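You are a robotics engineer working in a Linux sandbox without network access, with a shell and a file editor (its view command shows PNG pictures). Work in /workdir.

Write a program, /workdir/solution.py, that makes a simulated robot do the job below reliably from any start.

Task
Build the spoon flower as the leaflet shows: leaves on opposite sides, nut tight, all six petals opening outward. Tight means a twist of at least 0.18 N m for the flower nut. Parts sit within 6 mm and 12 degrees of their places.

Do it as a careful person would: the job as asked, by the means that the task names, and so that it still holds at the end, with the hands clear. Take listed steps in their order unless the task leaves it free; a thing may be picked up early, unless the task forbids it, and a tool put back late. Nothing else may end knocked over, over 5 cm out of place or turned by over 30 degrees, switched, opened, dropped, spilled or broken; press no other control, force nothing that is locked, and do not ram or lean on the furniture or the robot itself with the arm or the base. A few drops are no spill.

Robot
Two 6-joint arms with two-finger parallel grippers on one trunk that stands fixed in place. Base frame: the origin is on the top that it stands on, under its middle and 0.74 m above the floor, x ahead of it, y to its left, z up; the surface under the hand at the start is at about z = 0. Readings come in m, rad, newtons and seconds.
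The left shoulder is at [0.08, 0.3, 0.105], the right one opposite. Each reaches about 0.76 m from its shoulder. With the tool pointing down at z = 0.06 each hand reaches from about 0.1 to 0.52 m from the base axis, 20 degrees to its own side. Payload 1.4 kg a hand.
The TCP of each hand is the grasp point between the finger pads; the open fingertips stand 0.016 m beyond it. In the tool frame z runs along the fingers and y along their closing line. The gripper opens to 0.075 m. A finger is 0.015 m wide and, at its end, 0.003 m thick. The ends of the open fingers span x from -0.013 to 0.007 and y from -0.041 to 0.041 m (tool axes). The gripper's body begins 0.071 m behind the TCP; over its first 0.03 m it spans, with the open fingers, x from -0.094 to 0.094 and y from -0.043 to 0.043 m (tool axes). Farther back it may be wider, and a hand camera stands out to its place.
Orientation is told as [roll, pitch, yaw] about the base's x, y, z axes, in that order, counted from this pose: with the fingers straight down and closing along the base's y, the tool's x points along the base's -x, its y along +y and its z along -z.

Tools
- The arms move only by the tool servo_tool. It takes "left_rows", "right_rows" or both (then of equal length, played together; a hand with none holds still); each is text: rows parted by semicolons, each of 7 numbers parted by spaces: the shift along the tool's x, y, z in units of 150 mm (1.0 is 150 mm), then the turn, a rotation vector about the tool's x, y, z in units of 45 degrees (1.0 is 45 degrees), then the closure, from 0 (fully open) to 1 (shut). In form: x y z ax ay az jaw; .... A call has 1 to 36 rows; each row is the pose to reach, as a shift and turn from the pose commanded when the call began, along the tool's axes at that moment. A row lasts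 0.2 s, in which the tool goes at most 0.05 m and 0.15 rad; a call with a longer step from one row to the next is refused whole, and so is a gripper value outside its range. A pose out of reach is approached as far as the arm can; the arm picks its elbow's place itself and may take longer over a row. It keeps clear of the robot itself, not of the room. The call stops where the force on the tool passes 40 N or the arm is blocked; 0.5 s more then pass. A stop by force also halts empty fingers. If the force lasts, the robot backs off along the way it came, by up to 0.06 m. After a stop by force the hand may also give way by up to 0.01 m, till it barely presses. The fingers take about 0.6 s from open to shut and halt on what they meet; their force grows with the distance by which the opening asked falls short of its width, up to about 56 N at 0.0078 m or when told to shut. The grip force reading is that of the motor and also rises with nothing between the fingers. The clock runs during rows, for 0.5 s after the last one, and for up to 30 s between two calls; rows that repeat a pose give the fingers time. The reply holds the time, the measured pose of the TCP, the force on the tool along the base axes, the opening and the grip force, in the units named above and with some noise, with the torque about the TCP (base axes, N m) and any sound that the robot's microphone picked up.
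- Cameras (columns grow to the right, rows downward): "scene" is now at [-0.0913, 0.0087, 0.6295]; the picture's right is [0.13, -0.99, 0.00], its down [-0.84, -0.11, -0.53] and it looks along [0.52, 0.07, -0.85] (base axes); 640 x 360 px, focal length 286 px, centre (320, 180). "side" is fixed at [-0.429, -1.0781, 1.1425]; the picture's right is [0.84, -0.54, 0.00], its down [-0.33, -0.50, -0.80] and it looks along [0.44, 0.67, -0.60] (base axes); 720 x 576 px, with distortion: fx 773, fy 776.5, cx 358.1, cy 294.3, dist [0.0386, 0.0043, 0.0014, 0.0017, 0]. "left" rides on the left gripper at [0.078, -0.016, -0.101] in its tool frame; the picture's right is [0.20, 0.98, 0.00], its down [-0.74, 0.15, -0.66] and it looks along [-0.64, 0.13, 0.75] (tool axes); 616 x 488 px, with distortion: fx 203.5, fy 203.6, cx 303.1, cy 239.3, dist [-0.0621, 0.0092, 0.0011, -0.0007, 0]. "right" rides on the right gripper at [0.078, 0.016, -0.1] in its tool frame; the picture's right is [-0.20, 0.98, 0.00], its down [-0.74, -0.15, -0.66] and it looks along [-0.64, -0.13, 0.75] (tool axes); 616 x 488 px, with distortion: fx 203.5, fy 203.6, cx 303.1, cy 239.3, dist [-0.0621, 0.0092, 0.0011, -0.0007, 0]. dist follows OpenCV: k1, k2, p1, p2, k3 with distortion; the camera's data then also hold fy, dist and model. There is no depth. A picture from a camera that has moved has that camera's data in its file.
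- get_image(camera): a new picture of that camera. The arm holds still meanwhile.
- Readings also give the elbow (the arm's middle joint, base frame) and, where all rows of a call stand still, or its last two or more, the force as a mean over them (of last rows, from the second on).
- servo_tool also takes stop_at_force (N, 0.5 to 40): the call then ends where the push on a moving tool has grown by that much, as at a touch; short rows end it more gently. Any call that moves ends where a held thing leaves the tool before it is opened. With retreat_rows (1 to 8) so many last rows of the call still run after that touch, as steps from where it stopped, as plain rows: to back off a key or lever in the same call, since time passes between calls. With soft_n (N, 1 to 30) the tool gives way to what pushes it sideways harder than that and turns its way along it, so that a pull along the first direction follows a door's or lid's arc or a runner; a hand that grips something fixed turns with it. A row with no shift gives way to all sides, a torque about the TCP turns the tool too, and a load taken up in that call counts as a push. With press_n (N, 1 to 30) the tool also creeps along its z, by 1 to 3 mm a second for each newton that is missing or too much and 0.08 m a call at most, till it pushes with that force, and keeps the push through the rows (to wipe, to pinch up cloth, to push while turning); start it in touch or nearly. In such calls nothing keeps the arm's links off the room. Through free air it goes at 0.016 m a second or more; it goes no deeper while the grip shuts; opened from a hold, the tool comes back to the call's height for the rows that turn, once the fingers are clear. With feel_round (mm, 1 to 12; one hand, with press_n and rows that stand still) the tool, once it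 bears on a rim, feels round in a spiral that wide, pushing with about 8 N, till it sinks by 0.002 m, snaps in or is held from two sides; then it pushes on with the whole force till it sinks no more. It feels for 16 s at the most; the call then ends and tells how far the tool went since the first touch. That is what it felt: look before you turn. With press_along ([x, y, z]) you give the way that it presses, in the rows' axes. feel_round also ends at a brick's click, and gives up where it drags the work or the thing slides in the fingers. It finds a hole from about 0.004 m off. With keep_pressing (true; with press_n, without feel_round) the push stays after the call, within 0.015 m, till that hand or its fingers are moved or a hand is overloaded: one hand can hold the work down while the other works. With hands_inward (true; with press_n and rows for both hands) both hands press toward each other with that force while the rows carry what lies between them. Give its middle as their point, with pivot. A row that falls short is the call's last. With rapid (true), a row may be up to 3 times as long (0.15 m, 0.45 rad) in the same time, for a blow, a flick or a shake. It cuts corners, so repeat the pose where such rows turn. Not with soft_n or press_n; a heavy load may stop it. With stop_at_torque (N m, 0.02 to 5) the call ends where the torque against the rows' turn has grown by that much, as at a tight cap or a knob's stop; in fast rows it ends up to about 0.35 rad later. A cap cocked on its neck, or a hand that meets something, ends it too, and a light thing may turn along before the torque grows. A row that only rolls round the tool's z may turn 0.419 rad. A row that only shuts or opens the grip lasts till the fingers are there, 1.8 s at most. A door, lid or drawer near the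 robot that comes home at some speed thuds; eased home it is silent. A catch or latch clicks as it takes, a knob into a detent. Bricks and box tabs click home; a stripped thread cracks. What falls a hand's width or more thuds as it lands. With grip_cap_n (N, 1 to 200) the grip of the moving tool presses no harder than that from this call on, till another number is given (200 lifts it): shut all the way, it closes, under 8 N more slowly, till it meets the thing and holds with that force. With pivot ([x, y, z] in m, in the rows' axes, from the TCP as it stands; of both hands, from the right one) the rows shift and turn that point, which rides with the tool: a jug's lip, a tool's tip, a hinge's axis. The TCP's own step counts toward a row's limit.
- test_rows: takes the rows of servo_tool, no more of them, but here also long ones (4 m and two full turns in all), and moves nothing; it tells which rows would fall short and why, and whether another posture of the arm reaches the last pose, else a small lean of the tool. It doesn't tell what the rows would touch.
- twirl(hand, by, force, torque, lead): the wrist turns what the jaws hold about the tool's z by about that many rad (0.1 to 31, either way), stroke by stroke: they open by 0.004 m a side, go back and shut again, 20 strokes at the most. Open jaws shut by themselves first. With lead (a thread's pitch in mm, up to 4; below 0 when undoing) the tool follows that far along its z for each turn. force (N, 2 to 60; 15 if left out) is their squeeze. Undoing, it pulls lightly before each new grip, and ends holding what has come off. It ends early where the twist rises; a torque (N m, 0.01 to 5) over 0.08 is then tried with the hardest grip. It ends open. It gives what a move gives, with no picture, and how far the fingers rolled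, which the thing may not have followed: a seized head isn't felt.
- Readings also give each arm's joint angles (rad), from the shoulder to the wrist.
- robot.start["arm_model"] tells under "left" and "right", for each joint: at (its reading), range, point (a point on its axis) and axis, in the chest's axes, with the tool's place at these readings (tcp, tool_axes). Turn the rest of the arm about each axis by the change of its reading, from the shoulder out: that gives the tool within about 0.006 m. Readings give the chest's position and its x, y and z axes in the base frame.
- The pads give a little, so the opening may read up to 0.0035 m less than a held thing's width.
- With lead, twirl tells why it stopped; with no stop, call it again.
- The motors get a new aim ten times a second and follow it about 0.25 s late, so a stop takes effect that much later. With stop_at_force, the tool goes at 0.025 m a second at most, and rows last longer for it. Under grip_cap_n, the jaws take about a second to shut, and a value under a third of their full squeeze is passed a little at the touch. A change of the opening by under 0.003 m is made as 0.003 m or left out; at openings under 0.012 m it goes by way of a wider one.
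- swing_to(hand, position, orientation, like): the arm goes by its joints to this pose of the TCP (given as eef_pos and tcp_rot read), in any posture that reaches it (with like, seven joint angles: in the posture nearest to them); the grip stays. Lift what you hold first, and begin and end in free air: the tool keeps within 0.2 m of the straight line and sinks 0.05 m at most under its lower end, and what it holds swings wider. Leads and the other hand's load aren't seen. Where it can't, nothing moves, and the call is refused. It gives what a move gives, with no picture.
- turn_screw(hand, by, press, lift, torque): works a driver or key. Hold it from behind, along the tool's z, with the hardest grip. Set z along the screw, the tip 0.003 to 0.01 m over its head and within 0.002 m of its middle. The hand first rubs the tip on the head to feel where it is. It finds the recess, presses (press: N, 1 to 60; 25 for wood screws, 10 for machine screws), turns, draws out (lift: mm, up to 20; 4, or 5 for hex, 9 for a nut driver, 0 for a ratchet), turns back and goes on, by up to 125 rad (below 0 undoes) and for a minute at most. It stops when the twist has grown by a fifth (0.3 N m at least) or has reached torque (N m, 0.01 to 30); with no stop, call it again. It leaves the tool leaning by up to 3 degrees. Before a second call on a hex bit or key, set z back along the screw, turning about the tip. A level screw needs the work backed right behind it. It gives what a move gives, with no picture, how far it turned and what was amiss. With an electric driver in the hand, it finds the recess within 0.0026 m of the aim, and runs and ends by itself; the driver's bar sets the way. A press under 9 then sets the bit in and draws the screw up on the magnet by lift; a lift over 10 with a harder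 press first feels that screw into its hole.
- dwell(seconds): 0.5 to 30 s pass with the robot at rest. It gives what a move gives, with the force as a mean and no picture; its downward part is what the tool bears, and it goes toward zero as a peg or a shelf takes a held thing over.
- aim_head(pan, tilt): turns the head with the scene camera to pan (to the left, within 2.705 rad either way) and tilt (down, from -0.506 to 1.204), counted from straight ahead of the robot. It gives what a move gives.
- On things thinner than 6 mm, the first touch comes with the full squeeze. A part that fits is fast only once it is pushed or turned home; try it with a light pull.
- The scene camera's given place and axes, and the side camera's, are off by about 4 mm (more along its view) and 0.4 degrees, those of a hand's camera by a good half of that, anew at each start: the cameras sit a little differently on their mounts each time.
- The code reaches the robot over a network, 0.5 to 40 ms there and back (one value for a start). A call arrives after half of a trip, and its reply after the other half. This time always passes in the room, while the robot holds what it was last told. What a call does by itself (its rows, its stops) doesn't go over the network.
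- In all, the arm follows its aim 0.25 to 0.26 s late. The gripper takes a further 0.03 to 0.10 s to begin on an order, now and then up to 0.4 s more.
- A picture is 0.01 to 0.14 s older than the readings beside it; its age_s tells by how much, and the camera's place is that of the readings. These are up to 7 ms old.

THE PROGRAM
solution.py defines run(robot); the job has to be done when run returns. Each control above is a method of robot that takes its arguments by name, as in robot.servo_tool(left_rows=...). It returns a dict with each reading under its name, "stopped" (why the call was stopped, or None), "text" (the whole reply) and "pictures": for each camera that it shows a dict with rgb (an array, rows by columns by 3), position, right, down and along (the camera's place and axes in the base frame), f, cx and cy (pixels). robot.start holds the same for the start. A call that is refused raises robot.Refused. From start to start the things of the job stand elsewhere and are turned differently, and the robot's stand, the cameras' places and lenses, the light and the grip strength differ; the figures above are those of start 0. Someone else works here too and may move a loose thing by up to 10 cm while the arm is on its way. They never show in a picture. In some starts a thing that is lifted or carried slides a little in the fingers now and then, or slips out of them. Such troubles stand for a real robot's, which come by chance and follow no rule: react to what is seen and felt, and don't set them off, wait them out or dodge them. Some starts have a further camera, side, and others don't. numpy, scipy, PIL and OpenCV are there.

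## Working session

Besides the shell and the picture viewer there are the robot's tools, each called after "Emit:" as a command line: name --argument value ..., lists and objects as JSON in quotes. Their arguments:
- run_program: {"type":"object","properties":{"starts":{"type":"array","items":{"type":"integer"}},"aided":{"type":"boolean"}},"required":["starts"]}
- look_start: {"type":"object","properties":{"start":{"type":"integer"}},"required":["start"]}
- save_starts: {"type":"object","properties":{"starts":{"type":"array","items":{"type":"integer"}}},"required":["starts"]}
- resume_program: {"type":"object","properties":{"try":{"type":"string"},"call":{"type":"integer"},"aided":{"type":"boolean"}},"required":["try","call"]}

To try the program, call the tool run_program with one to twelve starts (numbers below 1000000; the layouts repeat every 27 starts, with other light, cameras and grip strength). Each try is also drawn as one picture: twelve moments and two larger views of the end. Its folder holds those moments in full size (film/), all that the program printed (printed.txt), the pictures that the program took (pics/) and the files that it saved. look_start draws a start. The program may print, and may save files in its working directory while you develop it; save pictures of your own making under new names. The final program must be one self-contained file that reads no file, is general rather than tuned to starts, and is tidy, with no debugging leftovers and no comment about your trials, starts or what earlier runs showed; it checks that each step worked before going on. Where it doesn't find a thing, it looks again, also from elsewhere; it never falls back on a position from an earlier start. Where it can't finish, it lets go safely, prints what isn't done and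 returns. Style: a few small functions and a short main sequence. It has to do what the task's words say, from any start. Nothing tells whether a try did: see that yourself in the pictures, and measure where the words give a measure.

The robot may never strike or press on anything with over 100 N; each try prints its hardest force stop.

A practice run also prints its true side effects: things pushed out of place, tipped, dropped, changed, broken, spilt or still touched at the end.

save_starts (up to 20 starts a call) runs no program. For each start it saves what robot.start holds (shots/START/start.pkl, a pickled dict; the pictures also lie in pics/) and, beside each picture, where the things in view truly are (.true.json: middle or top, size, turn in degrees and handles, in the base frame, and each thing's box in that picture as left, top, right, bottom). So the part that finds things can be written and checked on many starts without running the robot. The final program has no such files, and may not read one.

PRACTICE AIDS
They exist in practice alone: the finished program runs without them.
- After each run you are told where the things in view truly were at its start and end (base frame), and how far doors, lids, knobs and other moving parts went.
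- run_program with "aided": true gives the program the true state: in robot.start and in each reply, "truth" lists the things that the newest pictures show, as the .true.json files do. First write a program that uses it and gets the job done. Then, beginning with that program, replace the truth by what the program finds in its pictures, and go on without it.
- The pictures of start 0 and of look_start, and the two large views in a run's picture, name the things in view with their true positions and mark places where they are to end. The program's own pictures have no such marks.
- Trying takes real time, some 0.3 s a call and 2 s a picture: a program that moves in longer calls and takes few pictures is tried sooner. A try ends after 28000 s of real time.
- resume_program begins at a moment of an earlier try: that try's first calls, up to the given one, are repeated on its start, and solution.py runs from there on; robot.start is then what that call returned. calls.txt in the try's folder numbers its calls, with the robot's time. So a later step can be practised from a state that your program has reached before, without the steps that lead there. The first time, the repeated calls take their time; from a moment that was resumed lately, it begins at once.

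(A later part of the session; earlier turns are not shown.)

```bash
cd /workdir; cat src/h_grasp.py src/i_find.py
```

```text
# ---------------------------------------------------------------- choosing a grasp

PAD = shift(2 * MM, 0, 11.5 * MM)      # the spot on the finger pads that meets a part
SPARE, LIFT = 12 * MM, 35 * MM         # how much wider than a part the fingers open, and from how far they come
AROUND, OVER = range(0, 360, 12), range(-180, 180, 6)
FACES = BOWLS["petal"] @ shift(12 * MM, 0, -3 * MM) @ turn("x", np.pi / 2)
# How a part is held to be mounted: its width there, the spots, and the hand's headings, tilts and best tilt.
MAIN_GRASPS = [("sleeve", 16, [shift(z=25 * MM)], AROUND, range(0, 91, 9), 54),
               ("leaf", 18, [shift(z=6 * MM), shift(z=8.5 * MM)], (-150, -30, 30, 150), range(-20, 66, 5), 55),
               ("holder", 47.2, [shift(z=12.5 * MM)], range(30, 360, 60), range(-10, 46, 5), 25),
               ("disc", 30, [shift(z=7.7 * MM)], AROUND, range(0, 41, 5), 20),
               ("nut", 25, [shift(z=19 * MM)], AROUND, range(20, 41, 5), 30),
               ("petal", 36, [shift(21.3 * MM, 0, 50.1 * MM)], (0, 180), range(-180, 180, 4), 58),
               ("petal", 7, [FACES], (0, 180), OVER, 50)]
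# How it is held so that the other hand can take it over.
OTHER_GRASPS = [("sleeve", 16, [shift(z=7 * MM)], AROUND, range(90, 181, 9), 120),
                ("leaf", 6, [shift(22 * MM, 0, 9.5 * MM)], (0, 180), OVER, 150),
                ("holder", 52, [shift(z=2 * MM)], AROUND, range(135, 181, 9), 180),
                ("disc", 30, [shift(z=0.3 * MM)], AROUND, range(140, 181, 8), 180),
                ("nut", 15.6, [shift(z=5 * MM)], AROUND, range(72, 181, 9), 135),
                ("petal", 6, [shift(z=9 * MM), shift(z=19 * MM)], (0, 180), OVER, 100),
                ("petal", 39, [BOWLS["petal"] @ shift(-3 * MM)], (-25, 25, 155, 205), range(-60, 61, 6), 0)]


class Grasps:
    """Poses of the hand in a part's frame, the merit of each, and how wide the part is there."""

    def __init__(self, poses, merit, width):
        self.poses, self.merit, self.width = poses, merit, width

    def rated(self, room, least=-2 * MM):
        """Those that have at least that much room, which adds to their merit; the best come first."""
        merit = self.merit + np.minimum(room, 4 * MM) + 3 * np.minimum(room - MM, 0)
        order = np.argsort(-merit)
        order = order[room[order] >= least]
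        return Grasps(self.poses[order], merit[order], self.width)

    def some(self, count):
        """The best and a few others."""
        keep = np.unique(np.geomspace(1, len(self.merit), count).astype(int)) - 1 if len(self.merit) > count else slice(None)
        return Grasps(self.poses[keep], self.merit[keep], self.width)

    @property
    def best(self):
        return self.merit.max(initial=-np.inf)


def family(kind, width, spots, yaws, tilts, best):
    poses = np.array([spot @ pointing(yaw * DEG, tilt * DEG) @ inv(PAD) for spot in spots for yaw in yaws for tilt in tilts])
    balls = carry(poses, hand_balls("left", (width + 4) * MM))
    poses = poses[(cKDTree(SHAPES[kind].skin).query(balls[..., :3])[0] - balls[..., 3]).min(1) > MM]
    return Grasps(poses, -abs(np.arccos(-poses[:, 2, 2].clip(-1, 1)) / DEG - best) * 0.05 * MM, width * MM)


@functools.cache
def grasps(kind, main=True):
    return [family(*row) for row in (MAIN_GRASPS if main else OTHER_GRASPS) if row[0] == kind]


def room_along(space, stations):
    """The least clearance over stations, each a stack of hand poses and a gap. Near the joints' limits it counts less."""
    q = [space.arm.joints(poses) for poses, _ in stations]
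    ease = np.min([slack(each) for each in q], 0)
    room = np.where(ease > 3 * DEG, (ease / DEG - 2) * 0.4 * MM, -1)
    for each, (_, gap) in zip(q, stations):
        good = room > -2 * MM
        if good.any():
            room[good] = np.minimum(room[good], space.clearance(each[good], gap))
    return room


def to_pick(space, T, choice, least=-2 * MM):
    """The grasps with which the hand can come down on a part that lies in that pose."""
    poses, width = T @ choice.poses, choice.width
    stations = [(shift(z=lift) @ poses, width + SPARE) for lift in (0, LIFT / 3, LIFT)] + [(poses, width)]
    return choice.rated(room_along(space, stations), least)


def resting(kind, pitch, askew=(0, 0, 0)):
    """The pose of a part that rests in that pitch on the bench, at the origin."""
    lean = twist(np.r_[0, 0, 0, askew]) @ turn("y", pitch * DEG)
    skin = apply(lean, SHAPES[kind].skin)
    return shift(*-skin[:, :2].mean(0), -skin[:, 2].min()) @ lean


def pitch_of(part):
    return max(KINDS[part.kind][1], key=lambda pitch: turn("y", pitch * DEG)[2, :3] @ part.T[2, :3])


def from_above(kind, pitch, choice):
    """The grasps that keep the hand off the bench, wherever a part may lie in that pitch."""
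    balls = carry(resting(kind, pitch) @ choice.poses, hand_balls("left", choice.width + SPARE))
    fingers, bulk = np.split(balls[..., 2] - balls[..., 3], [2 * len(FINGER_BALLS)], 1)
    return choice.rated(np.minimum(fingers.min(1), bulk.min(1) - 8 * MM), 1.5 * MM)


def free_places(space, kind, pitches, askew=0):
    """Random poses in which a part could rest on the bare bench; the later ones are askew by up to that angle."""
    for lean in np.linspace(-0.3 * askew, askew, 2000).clip(0):
        place = shift(*RNG.uniform([0.1, -0.3], [0.5, 0.45])) @ turn("z", RNG.uniform(0, 2 * np.pi))
        place = place @ resting(kind, RNG.choice(pitches), RNG.normal(0, lean, 3))
        points = apply(place, SHAPES[kind].skin[::10])
        if space.tree.query(points)[0].min() > 22 * MM and (points < space.limits[1] - 0.1).all():
            yield place


def ways_to_move(world, part, later=False):
    """Each arm with the grasps in which it can pick the part up."""
    spaces = [world.space(arm, [part], alone=True, later=later) for arm in world.arms]
    return [(space.arm, to_pick(space, part.T, choice).some(30))
            for space in spaces for choice in grasps(part.kind) + grasps(part.kind, False)]


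def ease(world, part, later=False):
    return max(choice.best for _, choice in ways_to_move(world, part, later))


def better_place(world, part, taker, wanted):
    """An arm, its grasps and a place to put the part, from where the taker can pick it up as wanted."""
    spaces = {arm: world.space(arm, [part], alone=True, later=True) for arm in world.arms}
    ways, found = ways_to_move(world, part), []
    for count, place in enumerate(free_places(spaces[taker], part.kind, [pitch_of(part)])):
        after = to_pick(spaces[taker], place, wanted.some(30), MM).best
        for arm, choice in ways:
            if choice.best > -1 and (after > -1 or count % 10 == 0):
                there = to_pick(spaces[arm], place, choice)
                merit = there.best + max(after, -0.05) - norm(place[:2, 3] - [0.25, 0]) / 100
                found += [(merit, arm, there, place)] * len(there.poses[:1])
        if count > 60 and sum(merit > -0.02 for merit, *_ in found) > 8:
            break
    if not found:
        raise Failed(f"no way to move a {part.kind}")
    return max(found, key=first)[1:]
# ---------------------------------------------------------------- finding things in pictures

# Colours, as two channels less those of the bench.
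COLOURS = {"bench": (0, 0), "wood": (0.34, 0.75), "green": (-0.65, 0.15), "orange": (0.8, 0.95), "yellow": (0.35, 1.5),
           "steel": (-0.07, -0.22), "slate": (-0.15, -0.48)}
# Each kind of thing: its colour and the pitches in which it can lie.
KINDS = {"stand": ("slate", [0]), "stem board": ("wood", [0]), "petal board": ("wood", [0]),
         "holder": ("steel", [0, 180]), "petal": ("steel", [58, -130]), "leaf": ("green", [20, -160]),
         "sleeve": ("green", [0, 90]), "disc": ("orange", [0]), "nut": ("yellow", [0, 93, 180])}
# Turns that leave a part's outline much the same.
TWINS = {kind: [frame @ turn(axis, np.pi) @ inv(frame) for axis in "xyz"] for kind, frame in BOWLS.items()}
TWINS["holder"] = turn("z", np.array([15, 30, 45]) * DEG)
PITCH = 3 * MM


def grid(x, y, z, pitch):
    return np.stack(np.meshgrid(*[np.arange(a, b + pitch / 2, pitch) for a, b in (x, y, z)], indexing="ij"), -1)


def bench_tone(views, cells):
    """The tone in which these pictures mostly show the cells."""
    tone = np.vstack([sample(tones(view), view.project(cells))[view.shows(view.project(cells))] for view in views])
    usual = np.median(tone, 0)
    for share in 0.6, 0.4, 0.3, 0.2, 0.2:
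        usual = tone[np.argsort((abs(tone - usual) / [0.5, 0.1, 0.15]).max(1))[:int(len(tone) * share) + 1]].mean(0)
    return usual


def colours(tone, widest):
    """The number of each pixel's colour. Grey areas that are wider than any part get a number of their own."""
    label = norm(tone[:, :, None, 1:] - np.float32(list(COLOURS.values())), axis=-1).argmin(-1).astype(np.uint8)
    steel = list(COLOURS).index("steel")
    for ground, scale in (0, [0.3, 9, 9]), (1, [9, 9, 0.2]):    # steel mirrors the bench and the wood, but not quite
        odd = np.zeros(label.shape)
        for width in 9, 2, 1, 1:
            bare = np.float32((label == ground) & (odd < width))
            usual = cv2.blur(bare[..., None] * tone, (91, 91)) / (cv2.blur(bare, (91, 91))[..., None] + 1e-3)
            odd = norm((tone - usual) / np.float32(scale), axis=-1)
        label[(label == ground) & (odd > 1)] = steel
    grey = cv2.morphologyEx(np.uint8(label >= steel), cv2.MORPH_CLOSE, np.ones((7, 7)))
    wide = cv2.distanceTransform(np.uint8(cv2.distanceTransform(grey, cv2.DIST_L2, 3) < widest / 2), cv2.DIST_L2, 3) < widest / 2
    label[wide & (label == steel)] = len(COLOURS)
    return label


def vote(view, cells, labels):
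    """The label that the view sees at each cell, and how much its vote weighs."""
    pixels = view.project(cells)
    return sample(labels, pixels.round()), view.shows(pixels) / np.maximum(norm(cells - view.eye, axis=-1), 0.25) ** 3


class Votes:
    """For each small cell above the bench, the share of the cameras that see it in each colour."""

    def __init__(self, views, end):
        self.cells = grid((-0.05, 0.7), (end - 0.9, end + 0.03), (0, 0.06), PITCH).astype(np.float32)
        self.share = np.zeros((len(COLOURS),) + self.cells.shape[:-1], np.float32)
        self.weight, self.views = np.full_like(self.share[0], 10), []
        cells = self.cells[30:180:3, 50:-10:3, 0]
        self.bench = {arm: bench_tone([view for view in views if view.arm is arm], cells) for arm in {v.arm for v in views}}
        for view in views:
            self.add(view)

    def add(self, view):
        self.views.append(view)
        view.colours = colours(tones(view) - self.bench[view.arm], int(view.f[0] * 0.06 / view.eye[2]))
        for row, cells in enumerate(self.cells.reshape(len(self.cells), -1, 3)):
            seen, weight = (each.reshape(self.weight.shape[1:]) for each in vote(view, cells, view.colours))
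            weight *= seen < len(COLOURS)
            self.weight[row] += weight
            self.share[:, row] += (np.equal.outer(range(len(COLOURS)), seen) - self.share[:, row]) * (weight / self.weight[row])

    def at(self, colour, points):
        index = np.moveaxis((points - self.cells[0, 0, 0]) / PITCH, -1, 0)
        return ndimage.map_coordinates(self.share[list(COLOURS).index(colour)], index, order=1, mode="nearest")

    def peaks(self, kind, count):
        """Places where the kind's colour stands out in a patch of about its size."""
        size = np.sort(np.ptp(SHAPES[kind].points, axis=0))[0 if kind == "stand" else 1] / PITCH / 3.5
        share = self.share[list(COLOURS).index(KINDS[kind][0])]
        patch = ndimage.gaussian_filter(share, (size, size, 1)) - ndimage.gaussian_filter(share, (2 * size, 2 * size, 1))
        top = patch.max(2)
        i, j = np.nonzero((top == ndimage.maximum_filter(top, int(2 * size) + 1)) & (top > 0.025))
        return self.cells[i, j, patch[i, j].argmax(1)][np.argsort(-top[i, j])[:count]].astype(float)

    def nearest(self, point):
        return sorted((v for v in self.views if v.shows(v.project(point))), key=lambda v: norm(v.eye - point))[:8]


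@functools.cache
def probes(kind, pitch):
    """The pose of a thing that lies at the origin in that pitch, points just inside its outline and others just outside."""
    lying = np.eye(4) if kind in FIXTURES else resting(kind, pitch)
    skin = apply(lying, SHAPES[kind].skin)
    skin = skin[skin[:, 2] < (0.021 if kind == "stand" else 1)]
    width, seen = np.ptp(skin[:, 1]), skin[RNG.integers(len(skin), size=9000)]
    step = unit(RNG.normal(size=seen.shape) * [1, 1, 0]) * RNG.uniform(6 * MM, 6 * MM + width / 5, (len(seen), 1))
    outside = cKDTree(skin[:, :2]).query((seen + step)[:, :2])[0] > 4 * MM
    return lying, seen[outside][:150], (seen + step)[outside][:150]


def guess(votes, kind, pitch, place, yaw):
    """The pose near that place and yaw that best suits the votes, and how well it does."""
    colour, (lying, inside, outside) = KINDS[kind][0], probes(kind, pitch)
    size = np.ptp(inside[:, :2], axis=0).max()
    tries = RNG.uniform(-1, 1, (300, 4)) * [size / 5, size / 5, 8 * MM, np.pi / 2] + [*place[:2], 5 * MM, yaw]
    for scale in 0.7, 0.4, 0.2, 0.1, 0:
        tries[:, 2] = tries[:, 2].clip(0, 11 * MM * (size < 0.1))
        T = shift(*tries[:, :3].T) @ turn("z", tries[:, 3])
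        merit = (votes.at(colour, apply(T, inside)) - votes.at(colour, apply(T, outside))).mean(1)
        order = np.argsort(-merit)
        tries = tries[order[:20]].repeat(8, 0) + RNG.normal(0, scale, (160, 4)) * [size / 12, size / 12, 8 * MM, 0.4]
    return T[order[0]] @ lying, merit[order[0]]


def examine(votes, kind, place, earlier=(), rounds=1):
    """The part of that kind that best suits the pictures of that place. Its score is the share of its edges that they show."""
    shape, (colour, pitches), views = SHAPES[kind], KINDS[kind], votes.nearest(place)

    def best_of(poses, reaches=(5, 4, 3, 2, 2, 1.5)):
        return best_fit(shape, poses, views, [8 * MM] * 3 + [10 * DEG] * 3, reaches, loose=1.2 * MM, colour=colour)

    guesses = [guess(votes, kind, pitch, place, yaw) for pitch in pitches for yaw in (0, np.pi)]
    guesses = [T for T, merit in guesses if merit > 0.15]
    if len(views) < 2 or not guesses:
        return Part(kind, shift(*place), 0)
    T, met = best_of(guesses, (10, 8, 6, 6, 4, 3, 2, 2, 1.5))
    for _ in range(rounds if met.mean() > 0.28 else 0):
        T, met = best_of([T, *earlier] + [T @ twin for twin in TWINS.get(kind, ())])
        jolts = RNG.normal(size=(3, 6)) * np.repeat([1.5 * MM, 5 * DEG], 3)
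        T, met = best_of([T] + [T @ shift(*shape.middle) @ twist(jolt) @ shift(*-shape.middle) for jolt in jolts])
    return Part(kind, T, met.mean())


def clutter(views, things, end):
    """Points on all else that stands on the bench: columns as high as most cameras see something unknown."""
    cells = grid((0.13, 0.73), (end - 0.9, end - 0.04), (0, 0.28), 2 * PITCH).astype(np.float32)
    known = np.vstack([apply(thing.T, thing.shape.skin) for thing in things])
    against, votes = np.zeros((2,) + cells.shape[:-1], np.float32)
    for view in views:
        printed = norm(np.gradient(tones(view)[..., 0]), axis=0) > 0.04
        unknown = cv2.morphologyEx(np.uint8(printed | (view.colours > 0)), cv2.MORPH_CLOSE, np.ones((13, 13)))
        covered = np.zeros_like(unknown)
        for thing in things:
            for solid in thing.shape.solids:
                pixels = view.project(apply(thing.T, solid.points))
                cv2.fillConvexPoly(covered, cv2.convexHull(pixels.astype(np.int32)), 1)
        seen, weight = vote(view, cells, unknown & ~cv2.dilate(covered, np.ones((7, 7))))
        against, votes = against + weight * (1 - seen), votes + weight
    filled = np.minimum.accumulate(against <= 0.3 * votes, -1)
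    filled &= filled[..., 2:3] & (cKDTree(known[:, :2]).query(cells[..., :1, :2])[0] > 0.01)
    return cells[filled & ~ndimage.binary_erosion(filled)].astype(float)
```

```bash
cd /workdir; cat src/j_survey.py src/k_pick.py
```

```text
# ---------------------------------------------------------------- looking over the bench

def bench_end(view):
    """The y of the bench's left end."""
    cells = grid((-0.05, 0.5), (-0.2, 1.1), (0, 0), 4 * MM)[:, :, 0]
    pixels = view.project(cells)
    tone, shown = sample(tones(view), pixels), view.shows(pixels)
    usual = np.median(tone[shown & (abs(cells) < 0.2).all(-1)], 0)
    bare = shown & (abs(tone - usual) < [0.55, 0.1, 0.15]).all(-1)
    label = cv2.connectedComponents(bare.astype(np.uint8))[1]
    bare &= np.bincount(label.ravel())[label] > 400
    return cells[0, np.flatnonzero(bare.sum(0) > 8)[-1], 1]


def wake(world):
    """Lifts both hands and finds the bench's end."""
    for arm in world.arms:
        arm.travel(FOLDED + [arm.q[0], 0, 0, 0, 0, 0])
    world.robot.aim_head(pan=0.4, tilt=1.05)
    world.end = bench_end(world.look())
    world.limits[1, 1] = world.end + 0.045


def outlooks(arm, points, distances, rises):
    """Random hand poses in reach, and their cameras, that look down on one of the points from those distances and slopes."""
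    def draw(low, high):
        return RNG.uniform(low, high, 30000)

    camera = (shift(*RNG.choice(points, 30000).T) @ turn("z", draw(-np.pi, np.pi)) @ turn("y", np.arccos(-draw(*rises)))
              @ shift(z=-np.exp(draw(*np.log(distances)))) @ turn("z", draw(-np.pi, np.pi))
              @ turn("x", draw(-0.3, 0.7)) @ turn("y", draw(-0.7, 0.7)))
    camera = camera[slack(arm.joints(camera @ inv(arm.mount()))) > 0.12]
    return camera @ inv(arm.mount()), camera


def in_sight(arm, cameras, targets, margin):
    """Which targets lie in the picture of each camera pose, by that margin beside the arm's own hand."""
    P = apply(inv(cameras), targets)
    shown = (abs(P[..., :2]) + 2 * margin < [1.3, 1.05] * P[..., 2:]).all(-1)
    for solid in hand_solids(arm.gap):
        shown[shown] = ~solid.hides(arm.mount()[:3, 3], apply(arm.mount(), P[shown]), margin)
    return shown


def lookouts(world, arm, targets, count, covered, height):
    """Hand poses that show the targets from near by, above all those that are little covered so far."""
    hand, camera = outlooks(arm, targets, (height - 0.07, 0.42), (0.7, 1))
    q, eye = arm.joints(hand), camera[:, :3, 3]
    good = np.flatnonzero((camera[:, 2, 2] < -0.55) & (abs(eye[:, 2] - height) < 0.09) & (hand[:, 2, 3] > height - 0.11))[:2500]
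    good = good[world.space(arm, alone=True).clearance(q[good], arm.gap) > 15 * MM]
    q, hand, eye = q[good], hand[good], eye[good, None]
    worth = in_sight(arm, camera[good], targets, 5 * MM) * eye[..., 2] / np.maximum(norm(targets - eye, axis=-1), height) ** 5
    chosen = []
    for _ in range(count if len(good) else 0):
        best = np.log(20 + covered + worth).sum(1).argmax()
        chosen.append(best)
        covered += worth[best]
        worth[norm(eye - eye[best], axis=(1, 2)) < 0.08] *= 0.2
    return hand[sorted(chosen, key=lambda i: q[i, 5])]


def tour(world, counts, height, used=()):
    """So many pictures of the work place by each hand's camera, from about that height, to add to those already used."""
    targets = grid((0.02, 0.62), (world.end - 0.76, world.end), (0, 0), 0.05).reshape(-1, 3)
    targets = targets[cKDTree(world.clutter).query(targets)[0] > 0.02]
    views, covered = [], np.zeros(len(targets))
    for view in used:
        covered += view.shows(view.project(targets)) * view.eye[2] / np.maximum(norm(targets - view.eye, axis=1), height) ** 5
    for arm, count in zip((world.right, world.left), counts):
        for T in lookouts(world, arm, targets, count, covered, height):
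            with contextlib.suppress(Failed):
                world.move(arm, T)
                views.append(world.look(arm))
        world.park(arm)
    return views


def high_tour(world):
    """A tour on which the hands keep above all that may stand on the bench."""
    for arm in world.arms:
        world.park(arm)
    top = world.stand.shape.points[:, 2].max() + 6 * MM
    world.clutter = np.vstack([world.clutter, grid((0.26, 0.54), (-0.8, 1), (top, top), 0.01).reshape(-1, 3),
                               grid((0.54, 0.8), (-0.8, 1), (0.2, 0.28), 0.01).reshape(-1, 3)])
    return tour(world, (10, 13), 0.27)


def viewpoint(space, point, eyes, rises, size):
    """The hand pose from which the camera adds most to what these eyes tell of a thing of that size at the point.
    It looks down at a slope between the rises. Returns the doubt that is left and the pose."""
    def told(eye):
        ray = unit(point - eye)
        return (np.eye(3) - ray[:, :, None] * ray[:, None]) / np.maximum(norm(point - eye, axis=1), 0.1 + size)[:, None, None] ** 2

    arm = space.arm
    hand, camera = outlooks(arm, [point], (0.09 + size, 0.5), rises)
    good = in_sight(arm, camera, point, 20 * MM)[:, 0]
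    hand, eye = hand[good], camera[good, :3, 3]
    doubt = np.trace(inv(told(np.reshape(eyes, (-1, 3))).sum(0) + told(eye) + 5 * np.eye(3)), axis1=1, axis2=2)
    for some in np.array_split(np.argsort(doubt), 1 + len(doubt) // 100):
        sight = point + unit(eye[some] - point)[:, None] * np.arange(size, 0.09 + size, 2 * MM)[:, None]
        some = some[space.tree.query(sight)[0].min(1) > 3 * MM]
        for i in some[space.clearance(arm.joints(hand[some]), arm.gap) > 10 * MM]:
            if apart(np.c_[np.linspace(point, eye[i], 60), np.zeros(60)], space.other) > 3 * MM:
                return doubt[i], hand[i]
    return np.inf, None


def look_closer(world, point, count, rises, size, used=()):
    """Near pictures of a point from different sides, and from others than those already used."""
    views = []
    for _ in range(count):
        eyes = [view.eye for view in [*used, *views]]
        doubt, T, arm = min(((*viewpoint(world.space(arm, alone=True), point, eyes, rises, size), arm) for arm in world.arms),
                            key=first)
        with contextlib.suppress(Failed):
            if T is not None:
                world.move(arm, T)
                if apart(np.c_[np.linspace(point, (T @ arm.mount())[:3, 3], 30), np.full(30, size)], world.space(arm).other) < 0:
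                    world.park(world.other(arm))
                views.append(world.look(arm))
    return views


def find_fixtures(world, views):
    """Finds the stand and the boards, and by them the errors of the arms."""
    votes, things = Votes(views, world.end), []
    for kind in FIXTURES:
        places = [p for p in votes.peaks(kind, 8) if all(norm((p - thing.middle)[:2]) > 0.1 for thing in things)]
        T, merit = max((guess(votes, kind, 0, p, 0) for p in places), key=lambda each: each[1], default=(None, 0))
        if merit < 0.15:
            raise Failed(f"the {kind} is not in sight")
        things.append(Part(kind, T))
    calibrate(world.arms, views, things, (50, 40, 30, 24, 18, 12, 8, 6, 4, 3, 2, 2))
    for board in things[1:]:
        ways = [board.T, board.T @ turn("z", np.pi)]
        board.T = max(ways, key=lambda T: sum(evidence(board.shape, T, view, 2)[2].sum() for view in views))
    return things


def find_parts(world, votes, kind, count, earlier):
    """Adds parts of a kind to the world till there are so many; doubtful ones are looked at again from near by."""
    def is_new(part, others):
        alike = [apply(p.T, p.shape.skin) for p in others if p.kind == "stand" or KINDS[p.kind][0] == KINDS[kind][0]]
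        skin = apply(part.T, part.shape.skin)
        return (cKDTree(np.vstack(alike)).query(skin)[0] < 4 * MM).mean() < 0.35 and -6 * MM < skin[:, 2].min() < 0.03

    def by_score(parts):
        return sorted(parts, key=lambda part: -part.score)

    places = [p for p in votes.peaks(kind, 2 * count + 8) if all(norm(p - part.middle) > 0.02 for part in world.loose(kind))]
    guesses = [examine(votes, kind, p, [T for T in earlier if norm(apply(T, SHAPES[kind].middle) - p) < 0.025]) for p in places]
    found, missing = [], count - len(world.loose(kind))
    for part in by_score(guesses):
        if sum(each.score > 0.52 for each in found) < missing and part.score > 0.3 and is_new(part, world.parts + found):
            if part.score < 0.62:
                for view in look_closer(world, part.middle, 2, (0.55, 1), 0.04):
                    votes.add(view)
                part = examine(votes, kind, part.middle, [part.T], 3)
            if all(norm(part.middle - each.middle) > 0.01 for each in found):
                found.append(part)
    for part in by_score(found):
        if len(world.loose(kind)) < count and part.score > 0.42 and is_new(part, world.parts):
            world.parts.append(part)


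def find_loose(world, votes, earlier):
    """Finds the parts for the steps that are left. While some are missing, it looks from further places."""
    kinds = [STEPS[step][0] for step in world.to_do()]
    for _ in range(3):
        for view in tour(world, (3, 8), 0.19, votes.views):
            votes.add(view)
        for kind in "holder", "petal", "leaf", "sleeve", "disc", "nut":
            if len(world.loose(kind)) < kinds.count(kind):
                find_parts(world, votes, kind, kinds.count(kind), [part.T for part in earlier if part.kind == kind])
        if len(world.parts) == len(FIXTURES) + len(kinds):
            break


def flats(stand, views):
    """How far the stem's flats are turned in the stand's frame, by the steps in tone across the stem."""
    turns, cells = np.arange(-30, 30) * DEG, grid((0, 0), (-7 * MM, 7 * MM), (0.135, 0.166), 0.1 * MM)[0]
    merit = np.zeros(len(turns))
    for view in views:
        eye = apply(inv(stand), view.eye)[0]
        strip = sample(tones(view), view.project(apply(stand @ turn("z", heading(eye)), cells)))
        step = np.sqrt(np.median(norm(np.gradient(ndimage.uniform_filter1d(strip, 30, 1), axis=0), axis=-1), 1))
        step -= ndimage.gaussian_filter1d(step, 8)
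        angles = wrap(turns - heading(eye), np.pi / 3)[:, None] + np.array([-90, -30, 30, 90]) * DEG
        corners = np.sin(angles) / (1 / (4.65 * MM) - np.cos(angles) / norm(eye[:2]))
        alone = np.minimum(np.diff(corners, prepend=-1), np.diff(corners, append=1)).clip(max=MM) / (2 * MM) + 0.5
        shifts = np.linspace(-MM, MM, 21)[:, None, None]
        merit += (alone * np.interp(corners + shifts, cells[:, 0, 1], step)).sum(-1).max(0)
    return turns[merit.argmax()]


def by_leaves(stand, votes):
    """How far the stand is turned in its frame, by where the pictures show its leaves."""
    turns, skin = np.arange(-180, 180, 2) * DEG, stand.shape.skin
    blades = skin[(norm(skin[:, :2], axis=1) > 0.035) & (abs(skin[:, 2] - 0.1) < 0.055)][::20]
    points = apply(stand.T @ turn("z", turns), blades)
    seen = [vote(view, points, view.colours) for view in votes.views]
    return turns[sum(weight * (label == list(COLOURS).index("green")) for label, weight in seen).sum(1).argmax()]


def level(part):
    """Takes a part that seems nearly to lie as it would on level ground to do just that."""
    up = turn("y", pitch_of(part) * DEG)[2, :3]
    lean = np.cross(up, part.T[2, :3])
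    if norm(lean) * np.ptp(part.shape.points, axis=0).max() < 4 * MM:
        part.T = part.T @ shift(*part.shape.middle) @ twist(np.r_[0, 0, 0, lean]) @ shift(*-part.shape.middle)


def survey(world):
    """Looks over the bench and finds the stand, the loose parts and all that is in the way."""
    stand, views = world.stand, high_tour(world)
    things = find_fixtures(world, views)
    votes = Votes(views, world.end)
    stand.T = shift(*things[0].T[:2, 3]) @ turn("z", heading(stand.T[:3, 0]))
    if LEAF in world.built:
        stand.T = stand.T @ turn("z", by_leaves(stand, votes))
    earlier, world.parts = world.parts, [stand] + things[1:]
    world.clutter = clutter(views, world.parts, world.end)
    world.limits[0, 2] = 0.045          # till the loose parts are known, the hands keep above them
    find_loose(world, votes, earlier)
    near = look_closer(world, apply(stand.T, [0, 0, 0.16])[0], 4, (0.1, 0.6), 0.035 if HOLDER in world.built else 0.012)
    world.limits[0, 2] = -1
    calibrate(world.arms, votes.views + near, world.parts, (12, 10, 8, 6, 4, 3, 2, 2, 1.5))
    for part in world.parts[len(FIXTURES):]:
        level(part)
    yaw = heading(stand.T[:3, 0])
    if LEAF not in world.built:
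        yaw = wrap(yaw + flats(stand.T, near) + np.pi / 2, np.pi / 3) - np.pi / 2
    stand.T = shift(*stand.T[:3, 3]) @ turn("z", yaw)
    world.clutter = clutter(views, world.parts, world.end)
# ---------------------------------------------------------------- picking parts up

FORCE, UP, BACK = 40, shift(z=LIFT), shift(z=-LIFT)


def check_hold(arm, part):
    if not -4.5 * MM < arm.gap - part.width < 2.5 * MM:
        raise Failed(f"the {part.kind} is not in the {arm.side} hand as it should be")


def close_on(world, arm, part, pose, width):
    """From close by, looks whether the part is still there, and shuts the hand on it in that pose."""
    start, giver = arm.pose, part.arm
    arm.settle(start, 1.5 * MM)
    screens = [(hand_solids(giver.gap), giver.pose)] if giver else []
    spread = [3 * MM] * 3 + [3 * DEG] * 3 if giver else [4 * MM, 4 * MM, 1.5 * MM, 1e-4, 1e-4, 8 * DEG]
    views, frame = [world.look(arm)], shift(*part.middle)
    T, met = max((fit(part.shape, part.T, views, spread, reaches + (4, 3, 2, 2, 1.5), screens, frame=frame)
                  for reaches in ((), (14, 8))), key=lambda each: each[1].mean())
    if met.mean() < 0.25:
        raise Failed(f"the {part.kind} is no longer where it was")
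    goal = T @ pose
    near = shift(*unit((start - part.T @ pose)[:3, 3]) * 9 * MM) @ goal
    arm.glide(start, near, 4 * MM)
    arm.settle(near, 1.2 * MM, 5)
    arm.glide(near, goal)
    if norm((arm.pose - goal)[:3, 3]) > 2 * MM:
        arm.settle(goal, 2 * MM, 4)
    x, _, z = (inv(arm.pose) @ goal)[:3, 3]
    arm.grip(0, 200 if part.kind == "petal" else FORCE)
    part.arm, part.hold, part.width = arm, shift(x, 0, z) @ inv(pose), width
    check_hold(arm, part)


def take(world, arm, part, choice):
    """Picks a part off the bench with the best of these grasps."""
    goal = part.T @ choice.poses[0]
    world.open(arm, choice.width + SPARE)
    world.make_room(arm, goal)
    world.move(arm, UP @ goal)
    arm.settle(UP @ goal, 1.5 * MM)
    close_on(world, arm, part, choice.poses[0], choice.width)
    arm.glide(arm.pose, shift(z=0.045) @ goal, 8 * MM)
    check_hold(arm, part)


def put(world, arm, place):
    """Sets the part that the arm holds down in that pose."""
    part = world.held(arm)
    goal = shift(z=0.5 * MM) @ place @ inv(part.hold)
    world.make_room(arm, goal)
    world.move(arm, UP @ goal)
    arm.settle(UP @ goal, 1.5 * MM)
    arm.glide(UP @ goal, goal, 3 * MM)
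    part.arm, part.T = None, shift(*(arm.pose - goal)[:2, 3]) @ place
    arm.grip(part.width + SPARE)
    arm.glide(goal, UP @ goal, 8 * MM)


def relocate(world, part, taker, wanted):
    helper, choice, place = better_place(world, part, taker, wanted)
    take(world, helper, part, choice)
    put(world, helper, place)


def pick_up(world, arm, part, wanted):
    """Picks a part up with one of the wanted grasps; if need be, it is first put in a better place."""
    for _ in range(3):
        choice = to_pick(world.space(arm, [part], alone=True), part.T, wanted, MM)
        if len(choice.poses):
            return take(world, arm, part, choice)
        relocate(world, part, arm, wanted)
    raise Failed(f"the {part.kind} cannot be picked up as it has to be")


@functools.cache
def offers():
    """Easy poses of the right hand between the two arms."""
    q = RNG.uniform(LOW, HIGH, (400000, 6))
    poses = forward("right", q[slack(q) > 15 * DEG])
    return poses[(abs(poses[:, :3, 3] - [0.28, 0, 0.21]) < [0.17, 0.3, 0.13]).all(1)]


def beside(pose, width, wanted):
    """The wanted grasps that the left hand can take while the right one holds the part in that pose."""
    left, right = hand_balls("left", wanted.width + SPARE), hand_balls("right", width + SPARE)
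    for balls in left, right:
        balls[2 * len(FINGER_BALLS):, 3] += 6 * MM
    room = apart(carry(wanted.poses, left), carry(pose, right)) - 3 * MM
    reached = (slack(backward("left", offers()[:300, None] @ inv(pose) @ wanted.poses)) > 15 * DEG).mean(0)
    return wanted.rated(np.minimum(room, (reached - 0.015) * 0.1), 0)


def meeting(world, part, wanted):
    """The pose in which the right hand is to hold the part out, and the grasp with which the left one takes it."""
    wanted = beside(inv(part.hold), part.width, wanted)
    T, which = RNG.choice(offers(), 20000) @ part.hold, RNG.integers(len(wanted.poses), size=20000)
    hands = [(world.right, T @ inv(part.hold), part.width + SPARE), (world.left, T @ wanted.poses[which], wanted.width + SPARE)]
    good = np.flatnonzero(slack(world.left.joints(hands[1][1])) > 10 * DEG)[:500]
    room, bodies = [], []
    for arm, poses, gap in hands:
        stations = [(poses[good], gap), (poses[good] @ BACK, gap)]
        room.append(room_along(world.space(arm, [part], alone=True), stations))
        balls = np.concatenate([each for poses, _ in stations for each in body(arm, arm.joints(poses), gap)], 1)
        bodies.append(balls[:, balls[0, :, 3] > 0.012])
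    room = np.min(room + [apart(*bodies) - 10 * MM], 0)
    if room.max() < 2 * MM:
        raise Failed(f"no room to hand the {part.kind} over")
    best = good[(np.minimum(room, 12 * MM) + wanted.merit[which[good]] - T[good, 2, 3] / 50 - (room < 2 * MM)).argmax()]
    return T[best], wanted.poses[which[best]]


def hand_over(world, part, wanted):
    """Passes a part from the right hand to the left one."""
    left, right = world.arms
    T, pose = meeting(world, part, wanted)
    world.open(left, wanted.width + SPARE)
    giving, gap = T @ inv(part.hold), part.width + SPARE
    world.move(right, giving)
    right.settle(giving, 1.5 * MM)
    part.T = right.pose @ part.hold
    world.follow(left, left.joints(part.T @ pose @ BACK))
    left.settle(part.T @ pose @ BACK, 1.5 * MM)
    close_on(world, left, part, pose, wanted.width)
    right.grip(gap)
    right.glide(giving, giving @ BACK, 6 * MM)


def swung(T, pad, degrees):
    """The poses of a held part that has swung between the pads."""
    return pad @ turn("y", np.array(degrees) * DEG) @ inv(pad) @ T


def inspect(world, part):
    """Shows the part in the left hand to the right camera from several sides, to learn how it lies between the pads."""
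    left, right = world.arms
    mirror = np.diag([1, -1, 1, 1])
    poses = RNG.choice(mirror @ offers() @ mirror, 400)
    middles = apply(poses @ part.hold, part.shape.middle)[:, 0]
    room = world.space(left, alone=True).clearance(left.joints(poses), left.gap, part.load())
    pose = poses[(5 * np.minimum(room, 0.03) - norm(middles - [0.25, -0.1, 0.08], axis=1)).argmax()]
    world.move(left, pose)
    left.settle(pose, 1)
    views, T = [world.look(left)], left.pose @ part.hold
    for _ in range(3):
        post = viewpoint(world.space(right), apply(T, part.shape.middle)[0], [view.eye for view in views], (0.2, 1), 0.04)[1]
        with contextlib.suppress(Blocked):
            if post is not None:
                world.follow(right, right.joints(post))
                views.append(world.look(right))
    pad = left.pose @ PAD
    options = dict(views=views, spread=[2 * MM] * 3 + [6 * DEG] * 3, reaches=(8, 5, 5, 4, 3, 2, 2, 1.5, 1.5),
                   screens=[(hand_solids(left.gap), left.pose)], frame=pad)
    T = best_fit(part.shape, swung(T, pad, range(-48, 49, 12)), **options)[0]
    T, met = search(part.shape, T, **options)
    if met.mean() < 0.35:
        raise Failed(f"the {part.kind} is not seen in the left hand")
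    part.hold = inv(left.pose) @ T


@functools.lru_cache(8)
def first_grasp(world, kind, pitch, wanted):
    """The arm that is to pick a part up, and its grasps: the left one if it can at once hold it as wanted."""
    choice = from_above(kind, pitch, wanted)
    if len(choice.poses):
        return world.left, choice
    choice = from_above(kind, pitch, grasps(kind, False)[0])
    fitting = np.array([beside(pose, choice.width, wanted).best for pose in choice.poses]).clip(min=-1)
    return world.right, choice.rated(fitting - fitting.max(initial=-0.5) + 4 * MM, 0)


def fetch(world, kind, wishes):
    """Gets the handiest part of that kind into the left hand, held as in one of the wishes."""
    plans = []
    for part in world.loose(kind):
        spaces, movable = {arm: world.space(arm, [part], alone=True) for arm in world.arms}, ease(world, part)
        for wanted in wishes:
            arm, choice = first_grasp(world, kind, pitch_of(part), wanted)
            if len(choice.poses):
                merit = max(to_pick(spaces[arm], part.T, choice, MM).best, movable - 0.05, -1) + wanted.best
                plans.append((merit - 0.06 * (arm is world.right), part, wanted, arm, choice))
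    if not plans:
        raise Failed(f"there is no {kind} that can be taken")
    _, part, wanted, arm, choice = max(plans, key=first)
    pick_up(world, arm, part, choice)
    if arm is world.right:
        hand_over(world, part, wanted)
    return part


def put_away(world, arm):
    """Sets down what the arm still holds, wherever there is room."""
    part = world.held(arm)
    space, held = world.space(arm, alone=True), Grasps(inv(part.hold)[None], np.zeros(1), part.width)
    for place in free_places(space, part.kind, KINDS[part.kind][1][:1], 1.5):
        if to_pick(space, place, held, 1.5 * MM).best > -1:
            return put(world, arm, place)
    raise Failed(f"no place for the {part.kind}")
```

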